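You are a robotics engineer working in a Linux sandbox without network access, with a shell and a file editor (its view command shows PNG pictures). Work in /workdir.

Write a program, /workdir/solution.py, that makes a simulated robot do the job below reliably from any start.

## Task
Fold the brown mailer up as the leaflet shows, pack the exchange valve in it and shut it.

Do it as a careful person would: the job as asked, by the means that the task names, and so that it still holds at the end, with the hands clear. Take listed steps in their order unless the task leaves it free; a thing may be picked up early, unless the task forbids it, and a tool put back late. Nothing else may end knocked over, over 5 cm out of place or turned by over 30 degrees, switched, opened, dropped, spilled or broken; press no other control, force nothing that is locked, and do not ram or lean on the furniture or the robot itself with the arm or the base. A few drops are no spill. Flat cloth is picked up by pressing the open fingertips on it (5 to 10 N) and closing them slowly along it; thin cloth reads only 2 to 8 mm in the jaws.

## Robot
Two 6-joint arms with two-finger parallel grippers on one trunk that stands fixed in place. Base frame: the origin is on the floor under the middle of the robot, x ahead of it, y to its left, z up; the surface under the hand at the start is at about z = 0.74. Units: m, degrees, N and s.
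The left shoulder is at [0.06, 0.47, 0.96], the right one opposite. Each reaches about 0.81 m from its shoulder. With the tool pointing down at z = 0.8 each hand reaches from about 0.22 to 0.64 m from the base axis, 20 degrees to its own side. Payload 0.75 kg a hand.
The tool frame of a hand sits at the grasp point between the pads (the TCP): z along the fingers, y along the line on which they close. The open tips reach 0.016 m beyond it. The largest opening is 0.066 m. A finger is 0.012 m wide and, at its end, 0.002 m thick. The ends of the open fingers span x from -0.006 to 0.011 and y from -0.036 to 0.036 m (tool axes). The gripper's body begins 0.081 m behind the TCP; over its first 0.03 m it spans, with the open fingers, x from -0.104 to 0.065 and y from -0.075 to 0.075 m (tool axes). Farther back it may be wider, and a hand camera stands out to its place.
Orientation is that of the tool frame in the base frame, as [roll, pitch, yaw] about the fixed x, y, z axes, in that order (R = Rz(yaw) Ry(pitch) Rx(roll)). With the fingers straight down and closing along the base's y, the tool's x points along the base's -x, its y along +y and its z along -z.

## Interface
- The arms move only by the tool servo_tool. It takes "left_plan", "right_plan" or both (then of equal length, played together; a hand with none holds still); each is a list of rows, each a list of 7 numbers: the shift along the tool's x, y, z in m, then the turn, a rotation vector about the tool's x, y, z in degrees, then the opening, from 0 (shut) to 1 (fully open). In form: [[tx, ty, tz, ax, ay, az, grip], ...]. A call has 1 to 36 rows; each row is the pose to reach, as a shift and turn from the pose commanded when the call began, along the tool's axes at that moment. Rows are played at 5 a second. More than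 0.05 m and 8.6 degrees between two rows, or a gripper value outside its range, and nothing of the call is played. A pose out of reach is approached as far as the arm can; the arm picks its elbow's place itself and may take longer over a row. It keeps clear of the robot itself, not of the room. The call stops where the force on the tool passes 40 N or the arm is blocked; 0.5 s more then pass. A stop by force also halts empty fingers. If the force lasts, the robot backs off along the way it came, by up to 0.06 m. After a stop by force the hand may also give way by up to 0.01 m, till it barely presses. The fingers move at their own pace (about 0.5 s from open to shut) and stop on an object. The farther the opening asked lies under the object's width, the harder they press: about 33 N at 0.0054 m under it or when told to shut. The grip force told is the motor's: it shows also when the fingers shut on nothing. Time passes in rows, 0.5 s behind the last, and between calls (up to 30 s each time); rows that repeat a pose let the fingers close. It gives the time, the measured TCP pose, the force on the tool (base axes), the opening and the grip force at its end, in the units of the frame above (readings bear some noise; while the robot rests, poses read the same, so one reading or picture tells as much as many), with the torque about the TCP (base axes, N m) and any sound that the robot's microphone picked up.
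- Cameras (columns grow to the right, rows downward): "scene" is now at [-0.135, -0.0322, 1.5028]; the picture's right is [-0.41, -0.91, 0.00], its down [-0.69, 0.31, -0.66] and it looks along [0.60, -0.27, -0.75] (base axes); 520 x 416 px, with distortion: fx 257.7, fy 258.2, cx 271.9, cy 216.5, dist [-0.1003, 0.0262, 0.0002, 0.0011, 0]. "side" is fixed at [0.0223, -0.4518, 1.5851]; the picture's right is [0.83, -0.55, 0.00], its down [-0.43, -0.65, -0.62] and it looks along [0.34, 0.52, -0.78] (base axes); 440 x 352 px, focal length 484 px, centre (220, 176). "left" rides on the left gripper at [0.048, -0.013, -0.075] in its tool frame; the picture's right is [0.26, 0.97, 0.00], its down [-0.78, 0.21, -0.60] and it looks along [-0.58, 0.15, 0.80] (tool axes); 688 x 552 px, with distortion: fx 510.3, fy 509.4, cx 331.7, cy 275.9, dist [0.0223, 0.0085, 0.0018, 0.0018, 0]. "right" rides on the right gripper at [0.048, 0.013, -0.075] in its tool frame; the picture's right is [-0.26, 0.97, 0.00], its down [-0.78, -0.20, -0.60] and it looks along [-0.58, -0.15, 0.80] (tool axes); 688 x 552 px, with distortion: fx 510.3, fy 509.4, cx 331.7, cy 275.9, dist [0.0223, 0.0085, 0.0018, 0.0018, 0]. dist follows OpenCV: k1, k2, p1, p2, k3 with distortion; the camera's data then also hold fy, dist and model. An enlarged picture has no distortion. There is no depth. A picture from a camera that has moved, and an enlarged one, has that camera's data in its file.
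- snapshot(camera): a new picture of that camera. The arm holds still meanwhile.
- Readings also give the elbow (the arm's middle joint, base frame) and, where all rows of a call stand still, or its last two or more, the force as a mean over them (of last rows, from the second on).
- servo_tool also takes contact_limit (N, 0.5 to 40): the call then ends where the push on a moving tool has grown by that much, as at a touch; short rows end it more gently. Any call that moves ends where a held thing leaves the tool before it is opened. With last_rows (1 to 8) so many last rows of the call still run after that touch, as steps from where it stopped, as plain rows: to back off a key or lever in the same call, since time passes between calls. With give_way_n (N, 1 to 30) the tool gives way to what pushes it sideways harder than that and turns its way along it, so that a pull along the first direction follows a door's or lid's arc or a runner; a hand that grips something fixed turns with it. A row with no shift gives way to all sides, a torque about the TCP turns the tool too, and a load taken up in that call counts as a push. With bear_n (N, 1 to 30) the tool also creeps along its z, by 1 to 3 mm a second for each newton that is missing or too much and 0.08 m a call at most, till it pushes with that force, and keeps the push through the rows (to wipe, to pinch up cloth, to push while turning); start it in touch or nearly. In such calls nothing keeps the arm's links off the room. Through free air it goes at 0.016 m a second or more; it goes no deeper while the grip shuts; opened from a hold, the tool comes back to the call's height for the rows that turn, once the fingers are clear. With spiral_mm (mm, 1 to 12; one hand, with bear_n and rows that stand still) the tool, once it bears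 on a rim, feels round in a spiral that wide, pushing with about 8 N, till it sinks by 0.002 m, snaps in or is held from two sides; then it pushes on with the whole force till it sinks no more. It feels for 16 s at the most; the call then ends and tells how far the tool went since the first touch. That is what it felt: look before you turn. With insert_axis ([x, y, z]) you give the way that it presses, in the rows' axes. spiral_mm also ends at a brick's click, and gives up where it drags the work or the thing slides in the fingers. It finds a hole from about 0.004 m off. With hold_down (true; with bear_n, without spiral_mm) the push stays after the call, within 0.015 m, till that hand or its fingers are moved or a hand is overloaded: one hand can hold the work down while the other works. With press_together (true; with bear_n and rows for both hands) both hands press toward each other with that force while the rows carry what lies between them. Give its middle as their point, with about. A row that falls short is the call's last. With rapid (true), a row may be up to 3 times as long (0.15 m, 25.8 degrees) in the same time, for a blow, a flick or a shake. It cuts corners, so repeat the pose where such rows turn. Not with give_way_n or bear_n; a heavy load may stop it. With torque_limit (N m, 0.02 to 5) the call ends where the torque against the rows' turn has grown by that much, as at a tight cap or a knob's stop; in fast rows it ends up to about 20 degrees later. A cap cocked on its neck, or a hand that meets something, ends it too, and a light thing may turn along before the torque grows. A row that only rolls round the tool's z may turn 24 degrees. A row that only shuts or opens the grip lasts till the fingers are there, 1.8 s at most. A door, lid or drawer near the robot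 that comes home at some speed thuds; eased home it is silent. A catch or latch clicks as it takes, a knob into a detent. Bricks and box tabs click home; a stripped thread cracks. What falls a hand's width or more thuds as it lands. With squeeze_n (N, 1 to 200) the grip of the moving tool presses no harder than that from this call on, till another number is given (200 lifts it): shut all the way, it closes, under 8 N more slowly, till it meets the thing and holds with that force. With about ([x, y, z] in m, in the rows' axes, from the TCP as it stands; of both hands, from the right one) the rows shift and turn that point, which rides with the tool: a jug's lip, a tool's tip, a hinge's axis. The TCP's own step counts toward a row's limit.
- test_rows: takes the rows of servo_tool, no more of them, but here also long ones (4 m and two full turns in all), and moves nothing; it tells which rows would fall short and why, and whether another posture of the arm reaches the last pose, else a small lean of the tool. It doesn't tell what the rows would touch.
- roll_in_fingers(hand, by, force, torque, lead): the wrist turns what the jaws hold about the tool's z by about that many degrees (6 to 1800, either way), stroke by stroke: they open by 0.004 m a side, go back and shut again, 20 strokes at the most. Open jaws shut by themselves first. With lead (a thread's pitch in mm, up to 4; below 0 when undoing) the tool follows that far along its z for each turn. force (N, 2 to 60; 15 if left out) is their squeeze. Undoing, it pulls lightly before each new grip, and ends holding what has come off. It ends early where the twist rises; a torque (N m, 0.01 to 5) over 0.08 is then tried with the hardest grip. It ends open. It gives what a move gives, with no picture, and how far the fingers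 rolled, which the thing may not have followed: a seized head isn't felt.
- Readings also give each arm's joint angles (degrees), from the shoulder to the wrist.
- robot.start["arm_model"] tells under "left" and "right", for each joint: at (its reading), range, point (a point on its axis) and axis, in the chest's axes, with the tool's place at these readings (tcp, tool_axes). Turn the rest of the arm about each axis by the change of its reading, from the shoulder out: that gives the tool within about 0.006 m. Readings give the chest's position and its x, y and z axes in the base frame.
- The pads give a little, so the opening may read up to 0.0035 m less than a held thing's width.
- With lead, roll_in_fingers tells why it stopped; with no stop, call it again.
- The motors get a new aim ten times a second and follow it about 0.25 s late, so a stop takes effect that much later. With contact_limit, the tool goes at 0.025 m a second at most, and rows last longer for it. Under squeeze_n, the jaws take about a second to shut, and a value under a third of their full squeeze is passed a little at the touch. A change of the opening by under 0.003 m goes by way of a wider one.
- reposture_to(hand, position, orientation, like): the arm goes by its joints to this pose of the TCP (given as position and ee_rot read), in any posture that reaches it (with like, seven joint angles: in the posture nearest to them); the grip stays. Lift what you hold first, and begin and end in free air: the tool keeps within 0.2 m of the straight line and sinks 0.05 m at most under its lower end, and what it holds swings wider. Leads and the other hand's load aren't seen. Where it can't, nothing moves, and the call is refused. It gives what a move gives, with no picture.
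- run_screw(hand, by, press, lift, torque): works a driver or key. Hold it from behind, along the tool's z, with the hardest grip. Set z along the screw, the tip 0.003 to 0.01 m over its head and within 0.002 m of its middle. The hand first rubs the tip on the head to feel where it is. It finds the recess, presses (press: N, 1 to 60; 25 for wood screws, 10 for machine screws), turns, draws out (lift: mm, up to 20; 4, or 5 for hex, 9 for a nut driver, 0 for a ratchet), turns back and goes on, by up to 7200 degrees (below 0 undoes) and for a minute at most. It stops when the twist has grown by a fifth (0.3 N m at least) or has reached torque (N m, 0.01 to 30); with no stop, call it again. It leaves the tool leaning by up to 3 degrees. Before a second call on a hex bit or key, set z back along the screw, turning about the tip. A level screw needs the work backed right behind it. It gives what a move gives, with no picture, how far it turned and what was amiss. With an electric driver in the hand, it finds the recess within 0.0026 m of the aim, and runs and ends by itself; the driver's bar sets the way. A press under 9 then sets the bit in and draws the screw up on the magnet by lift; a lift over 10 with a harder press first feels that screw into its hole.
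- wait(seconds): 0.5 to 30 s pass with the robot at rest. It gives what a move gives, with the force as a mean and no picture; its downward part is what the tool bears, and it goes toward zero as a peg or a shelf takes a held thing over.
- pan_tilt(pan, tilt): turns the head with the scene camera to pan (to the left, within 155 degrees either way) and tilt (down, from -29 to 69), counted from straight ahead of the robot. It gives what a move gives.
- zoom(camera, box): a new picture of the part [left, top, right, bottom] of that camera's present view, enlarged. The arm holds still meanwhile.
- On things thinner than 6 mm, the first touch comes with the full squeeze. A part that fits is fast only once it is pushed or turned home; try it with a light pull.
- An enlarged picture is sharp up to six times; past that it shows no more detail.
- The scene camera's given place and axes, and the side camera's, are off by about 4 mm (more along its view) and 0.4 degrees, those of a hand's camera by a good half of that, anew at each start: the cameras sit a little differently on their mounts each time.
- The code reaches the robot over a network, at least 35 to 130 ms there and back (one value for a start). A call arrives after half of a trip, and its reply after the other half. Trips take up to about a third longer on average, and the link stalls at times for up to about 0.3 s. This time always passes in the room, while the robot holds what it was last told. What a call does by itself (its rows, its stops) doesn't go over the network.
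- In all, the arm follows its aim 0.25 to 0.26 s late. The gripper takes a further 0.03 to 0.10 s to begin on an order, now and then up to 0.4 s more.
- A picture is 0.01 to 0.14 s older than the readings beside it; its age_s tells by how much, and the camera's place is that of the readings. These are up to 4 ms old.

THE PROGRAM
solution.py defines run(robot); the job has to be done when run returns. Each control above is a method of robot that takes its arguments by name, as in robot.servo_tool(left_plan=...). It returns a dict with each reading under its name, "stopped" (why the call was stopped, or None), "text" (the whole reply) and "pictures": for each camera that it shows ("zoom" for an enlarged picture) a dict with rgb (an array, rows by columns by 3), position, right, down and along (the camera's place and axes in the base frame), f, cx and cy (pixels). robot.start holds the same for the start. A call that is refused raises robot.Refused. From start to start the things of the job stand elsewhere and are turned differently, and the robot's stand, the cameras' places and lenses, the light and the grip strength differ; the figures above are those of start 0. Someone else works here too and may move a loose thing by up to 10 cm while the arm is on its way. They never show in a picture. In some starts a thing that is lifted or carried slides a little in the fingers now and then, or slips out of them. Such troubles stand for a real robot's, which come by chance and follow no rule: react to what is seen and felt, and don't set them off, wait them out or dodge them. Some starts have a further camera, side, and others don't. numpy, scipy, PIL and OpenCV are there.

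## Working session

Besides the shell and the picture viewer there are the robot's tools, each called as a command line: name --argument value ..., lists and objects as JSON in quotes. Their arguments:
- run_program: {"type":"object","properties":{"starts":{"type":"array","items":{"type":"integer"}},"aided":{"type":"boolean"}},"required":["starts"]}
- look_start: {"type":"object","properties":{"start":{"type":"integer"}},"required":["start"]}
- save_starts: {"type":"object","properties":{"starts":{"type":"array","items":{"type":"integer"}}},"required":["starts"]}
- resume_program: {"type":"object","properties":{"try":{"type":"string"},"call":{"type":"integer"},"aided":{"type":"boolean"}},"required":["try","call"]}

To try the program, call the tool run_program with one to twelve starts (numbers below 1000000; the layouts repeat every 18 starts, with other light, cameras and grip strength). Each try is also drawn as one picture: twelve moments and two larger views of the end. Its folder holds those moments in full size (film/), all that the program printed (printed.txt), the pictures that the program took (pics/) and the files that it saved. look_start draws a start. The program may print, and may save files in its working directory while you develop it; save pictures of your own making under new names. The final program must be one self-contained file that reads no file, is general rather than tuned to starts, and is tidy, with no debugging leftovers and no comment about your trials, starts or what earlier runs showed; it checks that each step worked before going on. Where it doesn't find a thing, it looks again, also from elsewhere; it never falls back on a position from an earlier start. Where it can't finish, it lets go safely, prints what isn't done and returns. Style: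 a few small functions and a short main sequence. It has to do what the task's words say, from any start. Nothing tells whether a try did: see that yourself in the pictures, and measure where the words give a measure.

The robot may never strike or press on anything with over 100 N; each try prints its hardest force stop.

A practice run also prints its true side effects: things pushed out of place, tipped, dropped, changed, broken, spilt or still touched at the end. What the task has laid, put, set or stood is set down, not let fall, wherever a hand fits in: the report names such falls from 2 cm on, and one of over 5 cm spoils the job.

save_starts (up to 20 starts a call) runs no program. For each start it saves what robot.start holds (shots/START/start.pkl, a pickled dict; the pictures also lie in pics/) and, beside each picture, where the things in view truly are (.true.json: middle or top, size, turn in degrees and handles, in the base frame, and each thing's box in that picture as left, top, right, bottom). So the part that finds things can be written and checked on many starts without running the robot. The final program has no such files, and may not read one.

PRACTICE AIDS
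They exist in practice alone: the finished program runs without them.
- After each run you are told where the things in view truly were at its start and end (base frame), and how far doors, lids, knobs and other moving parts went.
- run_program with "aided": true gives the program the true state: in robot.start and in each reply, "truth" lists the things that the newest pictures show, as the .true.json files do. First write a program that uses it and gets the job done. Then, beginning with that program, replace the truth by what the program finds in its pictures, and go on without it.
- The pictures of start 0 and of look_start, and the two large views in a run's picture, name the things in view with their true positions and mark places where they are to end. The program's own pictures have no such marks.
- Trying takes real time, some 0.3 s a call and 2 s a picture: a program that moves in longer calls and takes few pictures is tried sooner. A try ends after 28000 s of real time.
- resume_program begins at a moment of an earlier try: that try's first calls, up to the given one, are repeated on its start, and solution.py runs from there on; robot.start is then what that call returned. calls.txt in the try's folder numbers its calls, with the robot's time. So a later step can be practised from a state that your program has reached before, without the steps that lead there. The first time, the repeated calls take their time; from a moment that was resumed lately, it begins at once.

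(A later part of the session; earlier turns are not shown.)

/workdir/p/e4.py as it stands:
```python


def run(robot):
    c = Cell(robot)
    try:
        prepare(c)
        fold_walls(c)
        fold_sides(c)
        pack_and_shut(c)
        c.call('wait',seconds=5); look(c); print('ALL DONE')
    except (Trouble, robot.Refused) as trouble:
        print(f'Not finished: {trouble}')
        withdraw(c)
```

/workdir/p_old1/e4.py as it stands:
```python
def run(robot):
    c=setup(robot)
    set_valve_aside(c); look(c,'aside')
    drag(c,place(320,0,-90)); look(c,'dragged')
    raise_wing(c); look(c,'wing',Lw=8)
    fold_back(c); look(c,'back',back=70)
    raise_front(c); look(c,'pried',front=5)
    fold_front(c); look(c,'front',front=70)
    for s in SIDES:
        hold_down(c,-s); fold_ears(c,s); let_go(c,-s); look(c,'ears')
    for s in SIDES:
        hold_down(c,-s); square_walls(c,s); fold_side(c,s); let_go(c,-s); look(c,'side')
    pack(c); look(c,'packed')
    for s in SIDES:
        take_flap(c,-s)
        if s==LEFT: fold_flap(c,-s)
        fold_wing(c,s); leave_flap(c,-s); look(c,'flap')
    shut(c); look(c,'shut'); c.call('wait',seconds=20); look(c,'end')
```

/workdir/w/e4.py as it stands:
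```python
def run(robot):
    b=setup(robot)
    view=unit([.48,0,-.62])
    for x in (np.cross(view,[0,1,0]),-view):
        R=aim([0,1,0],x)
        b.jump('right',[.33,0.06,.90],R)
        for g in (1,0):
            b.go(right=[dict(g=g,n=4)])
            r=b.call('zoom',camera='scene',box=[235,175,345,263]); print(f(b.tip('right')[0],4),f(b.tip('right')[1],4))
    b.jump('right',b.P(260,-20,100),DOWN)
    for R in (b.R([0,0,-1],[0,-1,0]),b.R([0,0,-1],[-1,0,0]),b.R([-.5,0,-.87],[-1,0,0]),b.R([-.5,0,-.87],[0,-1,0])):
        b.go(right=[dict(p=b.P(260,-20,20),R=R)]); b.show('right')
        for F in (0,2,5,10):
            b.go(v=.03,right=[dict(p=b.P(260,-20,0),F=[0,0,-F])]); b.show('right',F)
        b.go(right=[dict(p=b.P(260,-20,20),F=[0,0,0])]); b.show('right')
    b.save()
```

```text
start 7: the program ran to its end; ended at 96 s after 66 calls; force stops 0; side effects: none; picture: runs/063_start7/film.png
truly, at the start (base frame, m): brown mailer middle [0.283, 0.228, 0.741], turned -122.0 degrees; exchange valve middle [0.423, -0.093, 0.763], turned 27.0 degrees; brown mailer inside top [0.287, 0.226, 0.743], turned -122.0 degrees; brown mailer right back ear middle [0.293, 0.079, 0.741], turned to 0.0 degrees (shut 90.0, open 0.0); brown mailer right lid wing middle [0.375, 0.043, 0.741], turned to 0.0 degrees (shut 90.0, open 0.0); brown mailer left front ear middle [0.274, 0.376, 0.741], turned to -0.0 degrees (shut 90.0, open 0.0); brown mailer left outer wall middle [0.351, 0.336, 0.741], turned to -0.0 degrees (shut 90.0, open 0.0); brown mailer left wall top middle [0.368, 0.363, 0.741], turned to 0.0 degrees (shut 90.0, open 0.0); brown mailer right inner wall middle [0.182, 0.065, 0.741], turned to 0.0 degrees (shut 90.0, open 0.0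); brown mailer right wall top middle [0.198, 0.092, 0.741], turned to 0.0 degrees (shut 90.0, open 0.0); brown mailer left inner wall middle [0.385, 0.39, 0.741], turned to 0.0 degrees (shut 90.0, open 0.0); brown mailer right outer wall middle [0.216, 0.12, 0.741], turned to -0.0 degrees (shut 90.0, open 0.0); brown mailer front wall middle [0.209, 0.274, 0.741], turned to 0.0 degrees (shut 90.0, open 0.0); brown mailer left back ear middle [0.421, 0.284, 0.741], turned to 0.0 degrees (shut 90.0, open 0.0); brown mailer back wall middle [0.358, 0.181, 0.741], turned to -0.0 degrees (shut 90.0, open 0.0); brown mailer lid middle [0.431, 0.135, 0.741], turned to -0.0 degrees (shut 90.0, open 0.0)
truly, at the end (base frame, m): brown mailer middle [0.283, 0.228, 0.741], turned -122.0 degrees; exchange valve middle [0.577, -0.263, 0.763], turned 87.0 degrees; brown mailer inside top [0.287, 0.226, 0.743], turned -122.0 degrees; brown mailer left inner wall middle [0.385, 0.39, 0.741], turned to 0.0 degrees (shut 90.0, open 0.0); brown mailer right inner wall middle [0.182, 0.065, 0.741], turned to 0.0 degrees (shut 90.0, open 0.0); brown mailer left wall top middle [0.368, 0.363, 0.741], turned to 0.0 degrees (shut 90.0, open 0.0); brown mailer right wall top middle [0.198, 0.092, 0.741], turned to 0.0 degrees (shut 90.0, open 0.0); brown mailer left outer wall middle [0.351, 0.336, 0.741], turned to -0.0 degrees (shut 90.0, open 0.0); brown mailer right outer wall middle [0.216, 0.12, 0.741], turned to -0.0 degrees (shut 90.0, open 0.0); brown mailer left front ear middle [0.274, 0.376, 0.741], turned to -0.0 degrees (shut 90.0, open 0.0); brown mailer left back ear middle [0.421, 0.284, 0.741], turned to 0.0 degrees (shut 90.0, open 0.0); brown mailer right back ear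 middle [0.293, 0.079, 0.741], turned to 0.0 degrees (shut 90.0, open 0.0); brown mailer left lid wing middle [0.49, 0.227, 0.741], turned to 0.0 degrees (shut 90.0, open 0.0); brown mailer right lid wing middle [0.375, 0.043, 0.741], turned to 0.0 degrees (shut 90.0, open 0.0); brown mailer front wall middle [0.209, 0.274, 0.741], turned to 0.0 degrees (shut 90.0, open 0.0); brown mailer back wall middle [0.358, 0.181, 0.741], turned to -0.0 degrees (shut 90.0, open 0.0)
truly, parts that move: brown mailer right back ear turns from 90 (shut) to 0 (open) degrees: 0 at the start, 0 to 0 on the way, 0 at the end; brown mailer right lid wing turns from 90 (shut) to 0 (open) degrees: 0 at the start, 0 to 0 on the way, 0 at the end; brown mailer left front ear turns from 90 (shut) to 0 (open) degrees: -0 at the start, -0 to -0 on the way, -0 at the end; brown mailer left outer wall turns from 90 (shut) to 0 (open) degrees: -0 at the start, -0 to -0 on the way, -0 at the end; brown mailer left wall top turns from 90 (shut) to 0 (open) degrees: 0 at the start, 0 to 0 on the way, 0 at the end; brown mailer right inner wall turns from 90 (shut) to 0 (open) degrees: 0 at the start, 0 to 0 on the way, 0 at the end; brown mailer right wall top turns from 90 (shut) to 0 (open) degrees: 0 at the start, 0 to 0 on the way, 0 at the end; brown mailer left inner wall turns from 90 (shut) to 0 (open) degrees: 0 at the start, 0 to 0 on the way, 0 at the end
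set the valve aside: a hand has lost its hold
Not finished: a hand has lost its hold

start 9: the program ran to its end; ended at 694 s after 235 calls; force stops 1, the hardest at 40 N; side effects: none; picture: runs/063_start9/film.png
truly, at the start (base frame, m): brown mailer middle [0.331, 0.122, 0.741], turned -91.0 degrees; exchange valve middle [0.255, -0.172, 0.763], turned 132.0 degrees; brown mailer inside top [0.335, 0.122, 0.743], turned -91.0 degrees; brown mailer left outer wall middle [0.333, 0.25, 0.741], turned to -0.0 degrees (shut 90.0, open 0.0); brown mailer left back ear middle [0.42, 0.242, 0.741], turned to 0.0 degrees (shut 90.0, open 0.0); brown mailer left wall top middle [0.334, 0.282, 0.741], turned to 0.0 degrees (shut 90.0, open 0.0); brown mailer back wall middle [0.419, 0.121, 0.741], turned to -0.0 degrees (shut 90.0, open 0.0); brown mailer left inner wall middle [0.334, 0.314, 0.741], turned to 0.0 degrees (shut 90.0, open 0.0); brown mailer left front ear middle [0.246, 0.245, 0.741], turned to -0.0 degrees (shut 90.0, open 0.0); brown mailer front wall middle [0.243, 0.124, 0.741], turned to 0.0 degrees (shut 90.0, open 0.0); brown mailer left lid wing middle [0.508, 0.227, 0.741], turned to 0.0 degrees (shut 90.0, open 0.0); brown mailer lid middle [0.505, 0.119, 0.741], turned to -0.0 degrees (shut 90.0, open 0.0); brown mailer right back ear middle [0.415, 0.0, 0.741], turned to 0.0 degrees (shut 90.0, open 0.0); brown mailer right outer wall middle [0.328, -0.005, 0.741], turned to -0.0 degrees (shut 90.0, open 0.0); brown mailer right front ear middle [0.242, 0.003, 0.741], turned to -0.0 degrees (shut 90.0, open 0.0); brown mailer right lid wing middle [0.504, 0.011, 0.741], turned to 0.0 degrees (shut 90.0, open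 0.0)
truly, at the end (base frame, m): brown mailer middle [0.43, -0.005, 0.741], turned -94.0 degrees; exchange valve middle [0.573, -0.297, 0.763], turned 91.0 degrees; brown mailer inside top [0.434, -0.006, 0.743], turned -94.0 degrees; brown mailer right lid wing middle [0.495, -0.119, 0.857], turned to 0.2 degrees (shut 90.0, open 0.0); brown mailer left lid wing middle [0.51, 0.097, 0.857], turned to 2.3 degrees (shut 90.0, open 0.0); brown mailer left wall top middle [0.44, 0.128, 0.79], turned to 50.5 degrees (shut 90.0, open 0.0); brown mailer left inner wall middle [0.438, 0.107, 0.814], turned to 32.7 degrees (shut 90.0, open 0.0); brown mailer right inner wall middle [0.416, -0.197, 0.743], turned to -0.1 degrees (shut 90.0, open 0.0); brown mailer right wall top middle [0.419, -0.165, 0.742], turned to 0.3 degrees (shut 90.0, open 0.0); brown mailer left outer wall middle [0.438, 0.111, 0.764], turned to 51.3 degrees (shut 90.0, open 0.0); brown mailer left front ear middle [0.399, 0.094, 0.773], turned to 85.2 degrees (shut 90.0, open 0.0); brown mailer right front ear middle [0.386, -0.1, 0.773], turned to 85.5 degrees (shut 90.0, open 0.0); brown mailer right outer wall middle [0.421, -0.133, 0.742], turned to 0.7 degrees (shut 90.0, open 0.0); brown mailer right back ear middle [0.46, -0.108, 0.772], turned to 79.3 degrees (shut 90.0, open 0.0); brown mailer left back ear middle [0.474, 0.091, 0.772], turned to 81.0 degrees (shut 90.0, open 0.0); brown mailer tuck flap middle [0.512, -0.011, 0.938], turned to 0.1 degrees (shut 90.0, open 0.0)
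truly, parts that move: brown mailer left outer wall turns from 90 (shut) to 0 (open) degrees: -0 at the start, -0.6 to 90.5 on the way, 51.3 at the end; brown mailer left back ear turns from 90 (shut) to 0 (open) degrees: 0 at the start, -14.5 to 135.2 on the way, 81 at the end; brown mailer left wall top turns from 90 (shut) to 0 (open) degrees: 0 at the start, 0 to 89.8 on the way, 50.5 at the end; brown mailer back wall turns from 90 (shut) to 0 (open) degrees: -0 at the start, -0 to 142.9 on the way, 82.6 at the end; brown mailer left inner wall turns from 90 (shut) to 0 (open) degrees: 0 at the start, 0 to 121.6 on the way, 32.7 at the end; brown mailer left front ear turns from 90 (shut) to 0 (open) degrees: -0 at the start, -2 to 145.1 on the way, 85.2 at the end; brown mailer front wall turns from 90 (shut) to 0 (open) degrees: 0 at the start, 0 to 136 on the way, 81.1 at the end; brown mailer left lid wing turns from 90 (shut) to 0 (open) degrees: 0 at the start, -10.2 to 34.8 on the way, 2.3 at the end
roll the left wall into its slots: a move was stopped (stopped in row 9 (left hand): the force on the tool passed its limit at 40 N (the readings are from after the stop); the commanded pose is now the measured one)
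Not finished: could not roll the left wall into its slots

start 11: the program ran to its end; ended at 122 s after 82 calls; force stops 0; side effects: none; picture: runs/063_start11/film.png
truly, at the start (base frame, m): brown mailer middle [0.262, 0.213, 0.741], turned -87.0 degrees; exchange valve middle [0.441, -0.13, 0.763], turned -17.0 degrees; brown mailer inside top [0.266, 0.214, 0.743], turned -87.0 degrees; brown mailer right inner wall middle [0.272, 0.022, 0.741], turned to 0.0 degrees (shut 90.0, open 0.0); brown mailer right wall top middle [0.27, 0.054, 0.741], turned to 0.0 degrees (shut 90.0, open 0.0); brown mailer right outer wall middle [0.268, 0.086, 0.741], turned to -0.0 degrees (shut 90.0, open 0.0); brown mailer right back ear middle [0.355, 0.097, 0.741], turned to 0.0 degrees (shut 90.0, open 0.0); brown mailer right front ear middle [0.182, 0.088, 0.741], turned to -0.0 degrees (shut 90.0, open 0.0); brown mailer right lid wing middle [0.443, 0.114, 0.741], turned to 0.0 degrees (shut 90.0, open 0.0); brown mailer back wall middle [0.35, 0.218, 0.741], turned to -0.0 degrees (shut 90.0, open 0.0); brown mailer front wall middle [0.174, 0.209, 0.741], turned to 0.0 degrees (shut 90.0, open 0.0); brown mailer left lid wing middle [0.432, 0.331, 0.741], turned to 0.0 degrees (shut 90.0, open 0.0); brown mailer left back ear middle [0.343, 0.339, 0.741], turned to 0.0 degrees (shut 90.0, open 0.0); brown mailer lid middle [0.436, 0.222, 0.741], turned to -0.0 degrees (shut 90.0, open 0.0); brown mailer left wall top middle [0.254, 0.373, 0.741], turned to 0.0 degrees (shut 90.0, open 0.0); brown mailer left outer wall middle [0.256, 0.341, 0.741], turned to -0.0 degrees (shut 90.0, open 0.0)
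truly, at the end (base frame, m): brown mailer middle [0.262, 0.213, 0.741], turned -87.0 degrees; exchange valve middle [0.573, -0.295, 0.763], turned -91.0 degrees; brown mailer inside top [0.266, 0.214, 0.743], turned -87.0 degrees; brown mailer left inner wall middle [0.252, 0.405, 0.741], turned to 0.0 degrees (shut 90.0, open 0.0); brown mailer right inner wall middle [0.272, 0.022, 0.741], turned to 0.0 degrees (shut 90.0, open 0.0); brown mailer left wall top middle [0.254, 0.373, 0.741], turned to 0.0 degrees (shut 90.0, open 0.0); brown mailer right wall top middle [0.27, 0.054, 0.741], turned to 0.0 degrees (shut 90.0, open 0.0); brown mailer left outer wall middle [0.256, 0.341, 0.741], turned to -0.0 degrees (shut 90.0, open 0.0); brown mailer right outer wall middle [0.268, 0.086, 0.741], turned to -0.0 degrees (shut 90.0, open 0.0); brown mailer left front ear middle [0.169, 0.33, 0.741], turned to -0.0 degrees (shut 90.0, open 0.0); brown mailer right front ear middle [0.182, 0.088, 0.741], turned to -0.0 degrees (shut 90.0, open 0.0); brown mailer left back ear middle [0.343, 0.339, 0.741], turned to 0.0 degrees (shut 90.0, open 0.0); brown mailer right back ear middle [0.355, 0.097, 0.741], turned to 0.0 degrees (shut 90.0, open 0.0); brown mailer left lid wing middle [0.432, 0.331, 0.741], turned to 0.0 degrees (shut 90.0, open 0.0); brown mailer right lid wing middle [0.443, 0.114, 0.741], turned to 0.0 degrees (shut 90.0, open 0.0); brown mailer front wall middle [0.174, 0.209, 0.741], turned to 0.0 degrees (shut 90.0, open 0.0)
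truly, parts that move: brown mailer right inner wall turns from 90 (shut) to 0 (open) degrees: 0 at the start, 0 to 0 on the way, 0 at the end; brown mailer right wall top turns from 90 (shut) to 0 (open) degrees: 0 at the start, 0 to 0 on the way, 0 at the end; brown mailer right outer wall turns from 90 (shut) to 0 (open) degrees: -0 at the start, -0 to -0 on the way, -0 at the end; brown mailer right back ear turns from 90 (shut) to 0 (open) degrees: 0 at the start, 0 to 0 on the way, 0 at the end; brown mailer right front ear turns from 90 (shut) to 0 (open) degrees: -0 at the start, -0 to -0 on the way, -0 at the end; brown mailer right lid wing turns from 90 (shut) to 0 (open) degrees: 0 at the start, 0 to 0 on the way, 0 at the end; brown mailer back wall turns from 90 (shut) to 0 (open) degrees: -0 at the start, -0 to -0 on the way, -0 at the end; brown mailer front wall turns from 90 (shut) to 0 (open) degrees: 0 at the start, 0 to 0 on the way, 0 at the end
Not finished: could not set the valve aside

start 12: the program ran to its end; ended at 917 s after 297 calls; force stops 1, the hardest at 40 N; side effects: none; picture: runs/063_start12/film.png
truly, at the start (base frame, m): brown mailer middle [0.252, 0.181, 0.741], turned -104.0 degrees; exchange valve middle [0.503, -0.156, 0.763], turned -174.0 degrees; brown mailer inside top [0.256, 0.18, 0.743], turned -104.0 degrees; brown mailer left back ear middle [0.365, 0.278, 0.741], turned to 0.0 degrees (shut 90.0, open 0.0); brown mailer left lid wing middle [0.448, 0.245, 0.741], turned to 0.0 degrees (shut 90.0, open 0.0); brown mailer left inner wall middle [0.297, 0.367, 0.741], turned to 0.0 degrees (shut 90.0, open 0.0); brown mailer left wall top middle [0.29, 0.337, 0.741], turned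 to 0.0 degrees (shut 90.0, open 0.0); brown mailer left outer wall middle [0.282, 0.305, 0.741], turned to -0.0 degrees (shut 90.0, open 0.0); armature needle middle [0.515, -0.783, 0.769], turned -90.0 degrees; valve parts block middle [0.515, -0.805, 0.755], turned -90.0 degrees; valve body middle [0.405, -0.857, 0.758], turned -90.0 degrees; brown mailer back wall middle [0.338, 0.16, 0.741], turned to -0.0 degrees (shut 90.0, open 0.0); brown mailer lid middle [0.422, 0.14, 0.741], turned to -0.0 degrees (shut 90.0, open 0.0); brown mailer left front ear middle [0.196, 0.319, 0.741], turned to -0.0 degrees (shut 90.0, open 0.0); brown mailer tuck flap middle [0.502, 0.121, 0.741], turned to -0.0 degrees (shut 90.0, open 0.0); leaflet middle [0.711, 0.164, 0.873], turned -91.0 degrees
truly, at the end (base frame, m): brown mailer middle [0.441, -0.003, 0.741], turned -97.0 degrees; exchange valve middle [0.578, -0.295, 0.763], turned -90.0 degrees; brown mailer inside top [0.445, -0.004, 0.743], turned -97.0 degrees; brown mailer right inner wall middle [0.427, -0.123, 0.819], turned to -1.9 degrees (shut 90.0, open 0.0); brown mailer left lid wing middle [0.513, 0.097, 0.858], turned to 2.0 degrees (shut 90.0, open 0.0); brown mailer right lid wing middle [0.488, -0.118, 0.858], turned to 1.4 degrees (shut 90.0, open 0.0); brown mailer right wall top middle [0.426, -0.135, 0.79], turned to 63.9 degrees (shut 90.0, open 0.0); brown mailer left wall top middle [0.453, 0.092, 0.8], turned to 85.2 degrees (shut 90.0, open 0.0); brown mailer right outer wall middle [0.427, -0.119, 0.764], turned to 51.1 degrees (shut 90.0, open 0.0); brown mailer left outer wall middle [0.453, 0.095, 0.771], turned to 89.5 degrees (shut 90.0, open 0.0); brown mailer right front ear middle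 [0.397, -0.095, 0.77], turned to 87.3 degrees (shut 90.0, open 0.0); brown mailer left front ear middle [0.419, 0.095, 0.77], turned to 89.5 degrees (shut 90.0, open 0.0); brown mailer left inner wall middle [0.452, 0.088, 0.772], turned to 94.0 degrees (shut 90.0, open 0.0); brown mailer right back ear middle [0.463, -0.103, 0.77], turned to 86.0 degrees (shut 90.0, open 0.0); brown mailer left back ear middle [0.486, 0.087, 0.77], turned to 89.5 degrees (shut 90.0, open 0.0); leaflet middle [0.711, 0.164, 0.873], turned -91.0 degrees
truly, parts that move: brown mailer left back ear turns from 90 (shut) to 0 (open) degrees: 0 at the start, -17.3 to 136.6 on the way, 89.5 at the end; brown mailer left lid wing turns from 90 (shut) to 0 (open) degrees: 0 at the start, -10.6 to 34.7 on the way, 2 at the end; brown mailer left inner wall turns from 90 (shut) to 0 (open) degrees: 0 at the start, 0 to 111.6 on the way, 94 at the end; brown mailer left wall top turns from 90 (shut) to 0 (open) degrees: 0 at the start, -0.2 to 86.6 on the way, 85.2 at the end; brown mailer left outer wall turns from 90 (shut) to 0 (open) degrees: -0 at the start, -0.2 to 90 on the way, 89.5 at the end; brown mailer back wall turns from 90 (shut) to 0 (open) degrees: -0 at the start, -0 to 143.8 on the way, 89 at the end; brown mailer lid turns from 90 (shut) to 0 (open) degrees: -0 at the start, -0.5 to 14.4 on the way, 0.8 at the end; brown mailer left front ear turns from 90 (shut) to 0 (open) degrees: -0 at the start, -4.6 to 156.9 on the way, 89.5 at the end
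fold the back wall up: could not lift a wing
roll the right wall into its slots: a move was stopped (stopped in row 9 (right hand): the force on the tool passed its limit at 40 N (the readings are from after the stop); the commanded pose is now the measured one)
Not finished: could not roll the right wall into its slots

start 14: the program ran to its end; ended at 604 s after 210 calls; force stops 1, the hardest at 40 N; side effects: none; picture: runs/063_start14/film.png
truly, at the start (base frame, m): brown mailer middle [0.3, -0.049, 0.741], turned -99.0 degrees; exchange valve middle [0.498, -0.265, 0.763], turned -148.0 degrees; brown mailer inside top [0.304, -0.05, 0.743], turned -99.0 degrees; brown mailer left outer wall middle [0.321, 0.077, 0.741], turned to -0.0 degrees (shut 90.0, open 0.0); brown mailer left back ear middle [0.406, 0.056, 0.741], turned to 0.0 degrees (shut 90.0, open 0.0); brown mailer left wall top middle [0.326, 0.108, 0.741], turned to 0.0 degrees (shut 90.0, open 0.0); brown mailer back wall middle [0.387, -0.064, 0.741], turned to -0.0 degrees (shut 90.0, open 0.0); brown mailer left inner wall middle [0.332, 0.14, 0.741], turned to 0.0 degrees (shut 90.0, open 0.0); brown mailer left front ear middle [0.235, 0.084, 0.741], turned to -0.0 degrees (shut 90.0, open 0.0); brown mailer left lid wing middle [0.491, 0.029, 0.741], turned to 0.0 degrees (shut 90.0, open 0.0); brown mailer front wall middle [0.214, -0.035, 0.741], turned to 0.0 degrees (shut 90.0, open 0.0); brown mailer lid middle [0.472, -0.078, 0.741], turned to -0.0 degrees (shut 90.0, open 0.0); brown mailer right back ear middle [0.366, -0.183, 0.741], turned to 0.0 degrees (shut 90.0, open 0.0); brown mailer right outer wall middle [0.28, -0.175, 0.741], turned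 to -0.0 degrees (shut 90.0, open 0.0); brown mailer tuck flap middle [0.554, -0.091, 0.741], turned to -0.0 degrees (shut 90.0, open 0.0); brown mailer right lid wing middle [0.456, -0.185, 0.741], turned to 0.0 degrees (shut 90.0, open 0.0)
truly, at the end (base frame, m): brown mailer middle [0.432, 0.0, 0.741], turned -97.0 degrees; exchange valve middle [0.577, -0.291, 0.763], turned -90.0 degrees; brown mailer inside top [0.436, 0.0, 0.743], turned -97.0 degrees; brown mailer left lid wing middle [0.516, 0.099, 0.857], turned to 2.4 degrees (shut 90.0, open 0.0); brown mailer right lid wing middle [0.492, -0.116, 0.857], turned to 0.1 degrees (shut 90.0, open 0.0); brown mailer left wall top middle [0.448, 0.135, 0.789], turned to 30.3 degrees (shut 90.0, open 0.0); brown mailer left inner wall middle [0.445, 0.111, 0.806], turned to 71.1 degrees (shut 90.0, open 0.0); brown mailer right inner wall middle [0.41, -0.19, 0.742], turned to -0.0 degrees (shut 90.0, open 0.0); brown mailer right wall top middle [0.414, -0.159, 0.742], turned to 0.4 degrees (shut 90.0, open 0.0); brown mailer left outer wall middle [0.446, 0.116, 0.764], turned to 50.1 degrees (shut 90.0, open 0.0); brown mailer left front ear middle [0.407, 0.099, 0.772], turned to 88.6 degrees (shut 90.0, open 0.0); brown mailer left back ear middle [0.481, 0.094, 0.772], turned to 80.8 degrees (shut 90.0, open 0.0); brown mailer right front ear middle [0.385, -0.091, 0.772], turned to 87.9 degrees (shut 90.0, open 0.0); brown mailer right outer wall middle [0.417, -0.126, 0.742], turned to 0.4 degrees (shut 90.0, open 0.0); brown mailer right back ear middle [0.457, -0.103, 0.772], turned to 80.3 degrees (shut 90.0, open 0.0); brown mailer tuck flap middle [0.513, -0.009, 0.938], turned to 0.1 degrees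 (shut 90.0, open 0.0)
truly, parts that move: brown mailer left outer wall turns from 90 (shut) to 0 (open) degrees: -0 at the start, -0.6 to 90.4 on the way, 50.1 at the end; brown mailer left back ear turns from 90 (shut) to 0 (open) degrees: 0 at the start, -15.2 to 137.2 on the way, 80.8 at the end; brown mailer left wall top turns from 90 (shut) to 0 (open) degrees: 0 at the start, -0.1 to 59.5 on the way, 30.3 at the end; brown mailer back wall turns from 90 (shut) to 0 (open) degrees: -0 at the start, -0 to 143.2 on the way, 82.8 at the end; brown mailer left inner wall turns from 90 (shut) to 0 (open) degrees: 0 at the start, 0 to 123.4 on the way, 71.1 at the end; brown mailer left front ear turns from 90 (shut) to 0 (open) degrees: -0 at the start, -5.6 to 150.9 on the way, 88.6 at the end; brown mailer left lid wing turns from 90 (shut) to 0 (open) degrees: 0 at the start, -13.1 to 34.5 on the way, 2.4 at the end; brown mailer front wall turns from 90 (shut) to 0 (open) degrees: 0 at the start, 0 to 138.5 on the way, 82.8 at the end
roll the left wall into its slots: a move was stopped (stopped in row 8 (right hand): the force on the tool passed its limit at 40 N (the readings are from after the stop); the commanded pose is now the measured one)
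Not finished: could not roll the left wall into its slots
```

```bash
cd /workdir
for k in 1 3 7 11; do echo "== $k"; cut -c1-170 runs/063_start$k/log.txt | tail -n +2 | grep -v LOOK | head -14; done
```

```text
== 1
calibrated -1 q1.00 off[0.9, 0.3, 0.5, -3.2, 2.0, -1.5] shift[7.7, -5.3, 3.0]
calibrated 1 q0.97 off[0.0, 0.2, 0.1, -0.3, -0.3, 2.0] shift[-1.6, -1.5, 0.8]
valve again q0.53 moved 5.8
56 grip off[-0.1,0.1,-0.3]  |r err[1,-1,-1] F[-1,-1,3] w34.7
   [57 servo_tool exchange valve moved [0.385, -0.109, 0.763]>[0.567, -0.241, 0.763] yaw -70.0 tilt 0]
   [57 stop: stopped in row 14 (right hand): the held thing left the tool; the commanded pose is now the measured one]
!! set the valve aside: a hand has lost its hold
!! Not finished: a hand has lost its hold
== 3
calibrated -1 q0.99 off[-0.3, 0.1, -0.3, 1.3, 1.1, -0.9] shift[5.3, 2.5, 0.6]
calibrated 1 q0.99 off[0.6, -0.4, 0.1, -2.2, 0.8, -0.7] shift[3.8, 2.3, -2.2]
valve again q0.32 moved 2.7
56 grip off[-0.1,0.0,-0.0]  |r err[0,0,2] F[1,0,5] w35.5
   [57 servo_tool exchange valve moved [0.299, -0.204, 0.763]>[0.573, -0.292, 0.763] yaw -91.0 tilt 0]
57 set off[-0.1,0.0,-0.0]  |r err[4,0,1] F[3,-2,8] w35.5
valve again q0.47 moved 2.0
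   [65 servo_tool exchange valve moved [0.573, -0.292, 0.763]>[0.547, -0.292, 0.763] yaw -94.0 tilt 0]
65 grip off[-0.1,0.0,-0.0]  |r err[0,1,0] F[0,1,6] w35.1
   [66 servo_tool exchange valve moved [0.547, -0.292, 0.763]>[0.571, -0.293, 0.763] yaw -91.0 tilt 0]
66 set off[-0.1,0.0,-0.0]  |r err[3,-2,0] F[2,-2,5] w35.2
valve again q0.47 moved 1.0
   [74 servo_tool exchange valve moved [0.571, -0.293, 0.763]>[0.545, -0.292, 0.763] yaw -95.0 tilt 0]
74 grip off[-0.1,0.0,-0.3]  |r err[0,2,0] F[0,1,3] w34.8
== 7
calibrated -1 q1.00 off[-0.4, -0.6, -0.1, 2.0, -0.5, -1.0] shift[-3.8, 5.4, -1.4]
calibrated 1 q0.99 off[-0.6, -0.1, 0.4, 1.3, 1.0, -0.4] shift[-0.0, 3.7, 0.6]
valve again q0.40 moved 13.8
60 grip off[-0.0,0.1,-0.0]  |r err[0,2,0] F[0,0,6] w35.1
   [61 servo_tool exchange valve moved [0.424, -0.096, 0.763]>[0.577, -0.267, 0.763] yaw 87.0 tilt 0]
   [61 stop: stopped in row 13 (right hand): the held thing left the tool; the commanded pose is now the measured one]
!! set the valve aside: a hand has lost its hold
!! Not finished: a hand has lost its hold
== 11
calibrated -1 q1.00 off[-0.2, 1.0, -0.4, 0.2, -2.1, 5.1] shift[-10.6, 0.2, 4.2]
calibrated 1 q0.97 off[0.2, -0.2, -0.1, 0.0, -2.3, 3.7] shift[-8.1, -0.5, -1.0]
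valve again q0.31 moved 5.0
56 grip off[0.0,-0.0,-0.0]  |r err[-1,-1,-1] F[-1,1,4] w34.2
   [57 servo_tool exchange valve moved [0.441, -0.131, 0.763]>[0.575, -0.297, 0.763] yaw -91.0 tilt 0]
57 set off[0.0,-0.0,-0.0]  |r err[2,-1,-2] F[-1,0,5] w34.2
valve again q0.46 moved 2.6
   [65 servo_tool exchange valve moved [0.575, -0.297, 0.763]>[0.548, -0.297, 0.763] yaw -94.0 tilt 0]
65 grip off[0.0,-0.0,-0.0]  |r err[1,2,1] F[0,1,4] w35.8
   [66 servo_tool exchange valve moved [0.548, -0.297, 0.763]>[0.574, -0.296, 0.763] yaw -93.0 tilt 1]
66 set off[0.0,-0.0,-0.0]  |r err[2,-3,1] F[1,-7,6] w35.8
valve again q0.47 moved 1.5
   [74 servo_tool exchange valve moved [0.573, -0.296, 0.763]>[0.544, -0.295, 0.763] yaw -97.0 tilt 0]
74 grip off[0.0,-0.0,-0.0]  |r err[2,1,0] F[0,0,4] w35.2
```

```bash
cd /workdir; cut -c1-185 runs/063_start6/log.txt | sed 's/, /,/g'
```

```text
start [334.1,173.4,-120.7] true [335.0,174.0,-120.5]
28 LOOK [335,174,-120] q1.00 {} off[-0.0,0.1,0.0] 
calibrated -1 q1.00 off[-0.6,0.1,-0.1,2.3,0.7,-1.5] shift[1.3,0.8,1.7]
51 LOOK [335,174,-120] q1.00 {} off[-0.1,0.1,0.0] 
calibrated 1 q0.98 off[0.5,0.1,0.6,-2.0,1.3,-2.3] shift[4.1,1.9,1.4]
valve again q0.49 moved 1.0
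56 grip off[-0.1,0.1,0.0]  |r err[0,-1,0] F[-1,0,3] w34.7
   [57 servo_tool exchange valve moved [0.417,-0.122,0.763]>[0.579,-0.292,0.763] yaw -90.0 tilt 0]
57 set off[-0.1,0.1,0.0]  |r err[4,2,-1] F[1,-2,3] w34.7
done: set the valve aside
61 LOOK [335,174,-120] q1.00 {} off[0.0,0.2,-0.0] 
   [65 servo_tool brown mailer moved [0.336,0.174,0.742]>[0.307,0.022,0.742] yaw -93.0 tilt 0]
67 LOOK [308,21,-93] q1.00 {} off[-0.8,0.7,-0.0] 
73 LOOK [309,6,-91] q1.00 {} off[-0.7,-0.2,-0.2] 
done: slide the blank into reach
78 push 2.1 off[-0.7,0.8,-0.2]  |l err[2,1,0] F[-12,-2,7] w41.4 |r err[0,-1,-1] F[11,-5,19] w0.0
79 pried off[-2.7,0.8,0.0]  |l err[21,-18,-4] F[1,0,-2] w40.1 |r err[-2,-1,-1] F[8,-3,17] w0.0
84 LOOK [311,8,-91] q1.00 {} off[-0.0,0.7,-0.3] 
89 push 1.6 off[-1.0,0.7,-0.0]  |l err[1,0,1] F[-12,-2,7] w41.3 |r err[-1,0,-1] F[13,-6,21] w0.0
90 pried off[-1.0,0.7,-0.0] Lw=39 |l err[1,0,0] F[-7,1,1] w40.9 |r err[-1,0,-1] F[13,-5,20] w0.0
95 LOOK [312,10,-91] q1.00 {} off[-0.6,0.5,-0.2] Lw=15
done: lift a wing
99 pinch off[-0.6,0.5,0.1] Lw=35 |l err[2,-3,-2] F[-1,-6,1] w2.1 |r err[-1,-1,0] F[5,-1,19] w0.0
100 80 off[-2.6,1.4,1.2] back=79 lid=3 Lw=0 |l err[0,0,-2] F[4,5,-6] w2.1 |r err[-2,0,0] F[3,-1,17] w0.0
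   [101 servo_tool brown mailer moved [0.313,0.012,0.741]>[0.407,0.009,0.741] yaw -92.0 tilt 0]
101 slid off[-8.1,-14.5,-2.7] back=73 lid=7 Lw=3 |l err[1,-1,-4] F[-2,-3,1] w1.8 |r err[-5,-7,0] F[2,-4,7] w0.0
104 over off[-2.1,-9.5,-3.2] back=139 lid=15 Lbe=-3 Lw=-14 |l err[-1,5,7] F[-2,0,9] w1.8
107 off off[-3.1,-2.5,-2.7] back~86 lid~-1 Lbe=-6 Lw=2 Rbe=-6 |l err[0,2,0] F[0,3,-2] w40.6
108 LOOK [419,4,-92] q0.99 {back~-4 Lbe+5 Rbe+5} off[-0.4,0.4,-0.1] 
done: fold the back wall up
   [111 servo_tool brown mailer moved [0.419,0.004,0.742]>[0.423,0.002,0.76] yaw -92.0 tilt 18]
111 tipped off[1.5,4.5,0.4] tilt18 back=71 Lw=4 |l err[0,0,2] F[-1,-4,3] w1.9
113 both off[0.5,3.4,0.4] tilt17 front=13 back=69 |l err[0,1,1] F[-1,-4,2] w1.9 |r err[-1,-1,2] F[2,-1,3] w2.3
   [114 servo_tool brown mailer moved [0.422,0.003,0.759]>[0.42,0.003,0.742] yaw -92.0 tilt 0]
119 LOOK [420,2,-93] q0.99 {front~-45 back~-4 Lbe+4 Rbe+5} off[-0.4,0.7,-0.1] front~106 back~84 Lw=2
done: lift the front wall
124 over off[-1.5,1.7,-0.1] front=136 back=82 Rfe=-2 |l err[2,-3,2] F[-6,-7,7] w25.2 |r err[-1,0,0] F[3,-4,16] w0.3
128 LOOK [422,3,-93] q1.00 {Rbe+4} off[0.2,1.5,0.1] front~83
done: fold the front wall up
132 back off[-0.8,1.5,0.1] back=86 Lbe=136 |l err[-4,3,1] F[-3,-2,2] w0.0
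136 front off[0.8,9.6,-2.6] front=70 back=80 Lfe=152 Lbe=78 |l err[0,0,0] F[-2,0,1] w0.0
140 LOOK [431,4,-96] q0.98 {} off[-0.4,0.3,-0.0] Lfe=90
done: fold the left ears in
144 back off[-0.4,0.3,-0.3] back=84 Rbe=135 |r err[2,1,1] F[3,-2,1] w0.3
148 front off[-0.5,1.3,-0.0] back=78 Rfe=146 Rbe=79 |r err[0,-1,-1] F[3,-2,1] w0.3
152 LOOK [432,3,-96] q0.98 {} off[0.2,0.8,-0.1] Rfe=86
done: fold the right ears in
154 held off[-0.8,0.7,-0.1]  |r err[1,0,-1] F[4,-2,22] w0.3
157 squared off[-0.8,0.7,-0.1] front=83 back=85 lid=1 |r err[1,1,-2] F[4,-2,24] w0.3
160 push 2.3 off[-0.8,0.7,-0.1]  |l err[1,0,1] F[-11,-4,4] w41.0 |r err[1,1,-1] F[10,-2,24] w0.3
161 pried off[-0.8,0.7,-0.1] Lt=19 Li=24 |l err[-3,0,-3] F[-7,0,2] w40.4 |r err[1,0,-2] F[11,-2,24] w0.3
163 free off[-0.8,0.7,-0.1] Lt=4 Li=6
164 outer up off[-0.8,0.7,-0.1] back=81 Lbe=89 Lo=89 Lt=15 Li=16 |l err[-1,1,1] F[-2,-2,2] w0.0
165 arc o91 t74 i34 tab x34.7 z41.1 f83 b81 ears 99 97 w0.0 tips[-79,-33,60] F[-4,-6,15] off[-0.8,0.7,-0.1] 
167 bar o91 t82 i28 tab x35.1 z39.4 f83 b83 ears 98 97 w0.0 tips[-79,-33,59] F[-6,-3,28] off[-0.8,0.7,-0.1] 
168 off off[-0.8,0.7,-0.1] back=83 Lbe=82 Lo=52 Lt=46 |l err[0,0,1] F[2,2,-2] w0.0
169 up off[-0.8,0.7,-0.2] back=81 Lbe=87 Lo=77 Lt=70 Li=22 |l err[-2,-1,1] F[-1,-1,2] w64.8
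!! roll the left wall into its slots: a joint of the left arm would reach its end
   [172 servo_tool brown mailer moved [0.432,0.004,0.741]>[0.421,-0.007,0.741] yaw -95.0 tilt 0]
174 LOOK [421,-7,-95] q0.87 {Lo+37 Lt+48 Li+75} off[-0.1,0.0,-0.1] Lbe=79 Lo=50 Lt=46 Li=15
VISION FAIL,truth used
176 held off[-0.0,0.0,-0.3]  |r err[3,0,-1] F[6,-2,24] w0.3
179 squared off[-1.3,2.9,-2.3] back=83 Lo=46 |r err[2,1,-2] F[4,-1,23] w0.3
182 push 2.6 off[-1.3,2.9,-2.3]  |l err[19,-10,2] F[-1,-3,2] w40.4 |r err[1,1,-1] F[9,-1,23] w0.3
183 pried off[-2.3,2.8,-2.4] Lbe=81 Lo=54 Lt=67 Li=20 |l err[-22,5,-18] F[-2,-4,3] w40.2 |r err[1,2,-1] F[9,-1,23] w0.3
185 free off[-2.3,2.8,-2.4] back=81 Lbe=80 Lo=52 Lt=46 Li=15
186 outer up off[-2.3,2.8,-2.4] back=79 Lbe=85 Lo=72 Lt=51 |l err[0,-2,-1] F[-1,-3,1] w0.0
187 arc o82 t73 i31 tab x41.9 z56.7 f83 b82 ears 90 117 w0.0 tips[-72,-37,62] F[2,-3,13] off[-2.3,2.8,-2.4] 
189 bar o86 t74 i32 tab x38.2 z49.3 f83 b89 ears 90 130 w0.0 tips[-67,-38,58] F[6,2,20] off[-2.3,2.8,-2.4] 
190 off off[-2.3,2.8,-2.4] back=84 lid=0 Lbe=82 Lo=51 Lt=46 |l err[0,-1,0] F[2,3,-2] w0.0
191 up off[-2.3,2.8,-2.4] back=82 Lbe=88 Lo=84 Lt=68 Li=21 |l err[0,-1,-2] F[-2,-4,3] w64.6
192 pinch o90 t69 i111 tab x92.1 z2.7 f83 b83 ears 90 90 w8.3 tips[-99,-35,26] F[3,3,2] off[-2.3,2.8,-2.5] 
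   [193 heard: click,click]
193 slid o90 t80 i100 tab x92.2 z1.4 f84 b84 ears 90 90 w8.6 tips[-99,-36,7] F[-1,1,17] off[-2.3,2.8,-2.5] 
194 open o90 t80 i99 tab x91.0 z1.5 f84 b84 ears 90 90 w20.2 tips[-99,-37,8] F[1,1,0] off[-2.4,3.8,-2.5] 
195 pressed o90 t88 i92 tab x92.2 z0.6 f84 b84 ears 90 90 w0.1 tips[-89,-13,60] F[2,1,24] off[-3.4,3.7,-2.5] 
196 off o90 t88 i92 tab x91.0 z0.6 f84 b84 ears 90 90 w0.1 tips[-287,-15,201] F[1,3,-1] off[-3.4,3.7,-2.5] 
198 LOOK [425,-4,-98] q0.93 {Lfe+7 Lbe+9 Lt+8 Li-8} off[-0.5,0.4,-0.2] back~84 Lo=90 Lt=88 Li=92
done: roll the left wall into its slots
200 held off[0.5,0.5,0.1]  |l err[2,0,0] F[-5,-3,25] w0.1
203 squared off[0.5,0.5,-0.2] front=91 back=90 lid=2 Rw=2 |l err[2,0,0] F[-4,-2,25] w0.1
206 push 1.0 off[0.5,0.5,-0.5] Ro=2 |l err[2,0,0] F[-6,0,21] w0.1 |r err[-4,-2,1] F[6,0,5] w40.5
207 pried off[0.5,0.5,-0.2] Ro=16 Rt=10 Ri=8 |l err[2,0,0] F[-5,0,23] w0.1 |r err[-5,-9,-5] F[2,0,-4] w40.5
209 free off[0.5,0.5,-0.4] Ro=2 Rt=0 Ri=0
210 outer up off[0.5,0.5,-0.4]  |r err[0,-3,-2] F[2,-2,1] w0.0
211 arc o2 t-0 i0 tab x222.3 z4.6 f91 b89 ears 93 79 w0.0 tips[82,-38,52] F[4,-6,10] off[0.5,0.5,-0.2] 
213 bar o2 t-0 i0 tab x222.3 z4.6 f91 b89 ears 97 79 w0.0 tips[80,-37,52] F[3,-2,24] off[0.5,0.5,-0.2] 
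214 off off[0.5,0.5,-0.2]  |r err[1,1,1] F[-1,1,-2] w0.0
215 up off[0.5,0.5,-0.2]  |r err[-1,-1,-3] F[3,-2,2] w64.4
216 pinch o2 t-0 i0 tab x222.3 z4.8 f91 b89 ears 88 79 w2.1 tips[97,-37,18] F[-8,3,-2] off[1.5,0.6,0.1] 
217 slid o2 t-0 i0 tab x222.3 z4.8 f91 b89 ears 90 79 w2.3 tips[96,-37,11] F[-1,1,19] off[1.5,0.6,0.1] 
218 open o2 t-0 i0 tab x222.3 z4.8 f91 b89 ears 86 79 w20.1 tips[98,-39,9] F[-1,1,1] off[1.5,0.6,0.1] 
219 pressed o2 t-0 i0 tab x222.3 z4.8 f91 b89 ears 83 79 w0.0 tips[96,-16,47] F[-1,0,18] off[1.5,0.6,0.1] 
220 off o2 t-0 i0 tab x222.3 z4.8 f91 b89 ears 83 79 w0.0 tips[291,-14,198] F[0,3,-1] off[1.5,0.6,0.1] UNSEEN
222 LOOK [425,-6,-98] q0.94 {Lfe+7 Lbe+8 Lt+9 Li-9 Rbe+14 Ro+84 Rt+104 Ri+87} off[-0.2,1.1,-0.1] Rfe=83
VISION FAIL,truth used
224 held off[-0.0,0.0,-0.0]  |l err[2,0,0] F[-1,-1,22] w0.1
227 squared off[-0.0,0.0,-0.0]  |l err[2,1,0] F[-2,-2,24] w0.1
230 push 1.1 off[-0.0,0.0,-0.0] Ro=4 |l err[2,1,0] F[-9,-2,23] w0.1 |r err[-8,-6,0] F[1,0,1] w40.0
231 pried off[-0.0,0.0,-0.1] Ro=18 Rt=8 Ri=7 |l err[2,1,0] F[-9,-3,23] w0.1 |r err[-5,-9,-5] F[2,0,-2] w40.3
233 free off[-0.0,0.0,-0.0] Ro=3 Rt=0 Ri=0
234 outer up off[-1.3,1.8,0.8] Ro=6 Rt=3 |r err[-1,-3,-1] F[3,-2,1] w0.0
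235 arc o6 t3 i11 tab x218.3 z28.7 f91 b89 ears 92 79 w0.0 tips[82,-38,53] F[4,-3,11] off[-1.3,1.8,0.8] 
237 bar o6 t3 i11 tab x218.3 z28.7 f91 b89 ears 94 79 w0.0 tips[81,-38,53] F[4,-3,25] off[-1.3,1.8,0.8] 
238 off off[-1.3,1.8,0.8] Rfe=86 Ri=11 |r err[-1,-1,-1] F[-2,2,-2] w0.0
239 up off[-1.3,1.8,0.8]  |r err[2,0,-4] F[2,-1,2] w64.8
240 pinch o5 t3 i11 tab x218.4 z28.2 f90 b89 ears 79 79 w4.3 tips[99,-38,18] F[-5,2,-2] off[-1.3,1.8,0.8] 
241 slid o5 t4 i11 tab x218.3 z28.4 f91 b89 ears 88 79 w2.3 tips[96,-37,14] F[1,0,22] off[-0.1,1.0,1.3] 
242 open o5 t4 i11 tab x218.3 z28.4 f91 b89 ears 86 79 w19.6 tips[97,-38,11] F[1,0,1] off[-0.1,1.0,1.3] 
243 pressed o5 t4 i11 tab x218.3 z28.4 f91 b89 ears 82 79 w0.1 tips[95,-16,49] F[0,-1,20] off[-0.1,1.0,1.3] 
244 off o5 t4 i11 tab x218.3 z28.4 f91 b89 ears 82 79 w0.1 tips[291,-14,201] F[-1,3,0] off[-0.1,1.0,1.3] UNSEEN
246 LOOK [427,-7,-97] q0.92 {front~+4 Rbe+20 Ro+80 Rt+95 Ri+80} off[0.2,2.0,-0.0] Rfe=82
VISION FAIL,truth used
248 held off[-0.1,1.0,-0.3]  |l err[0,1,0] F[-4,-2,25] w0.1
251 squared off[-0.1,1.0,-0.5]  |l err[1,1,0] F[-5,-4,26] w0.1
254 push 1.0 off[0.9,1.1,-0.3]  |l err[1,1,-1] F[-8,0,23] w0.1 |r err[-11,-9,1] F[1,-2,2] w40.4
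255 pried off[0.9,1.1,-0.3] Ro=14 Rt=11 Ri=20 |l err[1,1,0] F[-7,0,23] w0.1 |r err[-3,-10,-7] F[0,0,-3] w40.4
257 free off[0.9,1.1,-0.3] Ro=4 Rt=5 Ri=13
258 outer up off[0.9,1.1,-0.3] front=90 back=87 Rfe=89 Rbe=89 Ro=86 Rt=16 Ri=27 |r err[0,1,-1] F[3,-1,2] w0.1
259 arc o87 t94 i19 tab x39.2 z39.1 f90 b87 ears 89 89 w0.1 tips[81,-35,56] F[2,-3,11] off[0.9,1.1,-0.3] 
261 bar o88 t98 i16 tab x38.6 z35.7 f90 b87 ears 90 90 w0.1 tips[78,-34,55] F[4,-2,26] off[0.9,1.1,-0.4] 
262 off off[0.9,1.1,-0.3] Rfe=86 Rbe=84 Ro=49 Rt=57 Ri=15 |r err[1,2,1] F[-2,2,-2] w0.1
263 up off[0.9,1.1,-0.3] Rfe=88 Rbe=88 Ro=72 Rt=79 Ri=19 |r err[2,-2,-1] F[3,-2,2] w64.8
264 pinch o90 t70 i110 tab x92.1 z2.6 f90 b87 ears 90 90 w8.5 tips[95,-37,26] F[-4,2,2] off[0.9,1.1,-0.4] 
   [265 heard: click,click]
265 slid o90 t85 i96 tab x92.2 z1.0 f89 b87 ears 90 90 w9.0 tips[95,-37,11] F[-1,0,19] off[0.9,1.1,-0.4] 
266 open o90 t84 i95 tab x91.0 z1.0 f89 b87 ears 90 90 w19.7 tips[98,-39,9] F[1,0,0] off[0.9,1.1,-0.4] 
267 pressed o90 t95 i86 tab x92.2 z-0.2 f89 b87 ears 90 90 w0.0 tips[90,-13,58] F[-2,-2,24] off[0.9,1.1,-0.4] 
268 off o90 t95 i86 tab x92.1 z-0.2 f89 b87 ears 90 90 w0.0 tips[287,-13,199] F[0,3,-2] off[0.9,1.1,-0.4] 
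270 LOOK [428,-8,-97] q0.98 {Ri+4} off[0.1,1.7,-0.1] Rbe=90 Ro=90 Rt=95 Ri=86
done: roll the right wall into its slots
   [273 servo_tool exchange valve moved [0.579,-0.292,0.763]>[0.615,-0.253,0.763] yaw -91.0 tilt 0]
valve again q0.60 moved 52.4
   [275 servo_tool exchange valve moved [0.621,-0.246,0.763]>[0.632,-0.234,0.763] yaw -91.0 tilt 0]
valve again q0.53 moved 27.0
285 grip off[0.1,1.7,-0.1]  |r err[-1,2,2] F[1,-2,3] w34.9
   [286 servo_tool brown mailer moved [0.428,-0.008,0.742]>[0.393,-0.009,0.741] yaw -121.0 tilt 0]
   [286 servo_tool exchange valve moved [0.632,-0.234,0.763]>[0.372,-0.283,0.84] yaw -98.0 tilt 0]
   [287 servo_tool brown mailer moved [0.393,-0.009,0.741]>[0.437,0.203,0.751] yaw -127.0 tilt 9]
   [287 servo_tool exchange valve moved [0.372,-0.283,0.84]>[0.434,-0.012,0.763] yaw -98.0 tilt 0]
287 set off[-210.5,-14.5,-30.2] tilt9 lid=0 Rw=0 |r err[2,0,-1] F[8,-4,4] w34.9
291 LOOK [441,193,-121] q0.97 {Ri~+4} off[-0.6,2.0,-0.4] 
valve again q0.65 moved 0.0
297 grip off[0.3,2.5,0.6]  |r err[2,1,1] F[5,-1,3] w35.0
   [298 servo_tool exchange valve moved [0.433,-0.012,0.763]>[0.277,-0.035,0.837] yaw -121.0 tilt 0]
!! pack the valve: a place is out of the right arm's reach
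   [301 servo_tool exchange valve moved [0.277,-0.034,0.84]>[0.278,-0.033,0.763] yaw -121.0 tilt 0]
303 LOOK [441,192,-120] q0.98 {Ri+4} off[-0.5,1.3,-0.5] 
valve again q0.58 moved 1.0
309 grip off[-0.5,1.3,-0.5]  |r err[0,1,0] F[1,0,4] w34.9
   [310 servo_tool exchange valve moved [0.278,-0.033,0.763]>[0.283,-0.043,0.839] yaw -120.0 tilt 0]
!! pack the valve: a place is out of the right arm's reach
   [312 servo_tool exchange valve moved [0.283,-0.043,0.839]>[0.283,-0.043,0.763] yaw -120.0 tilt 0]
314 LOOK [441,192,-120] q0.98 {Ri+5} off[-0.7,1.1,-0.5] 
!! Not finished: could not pack the valve
```

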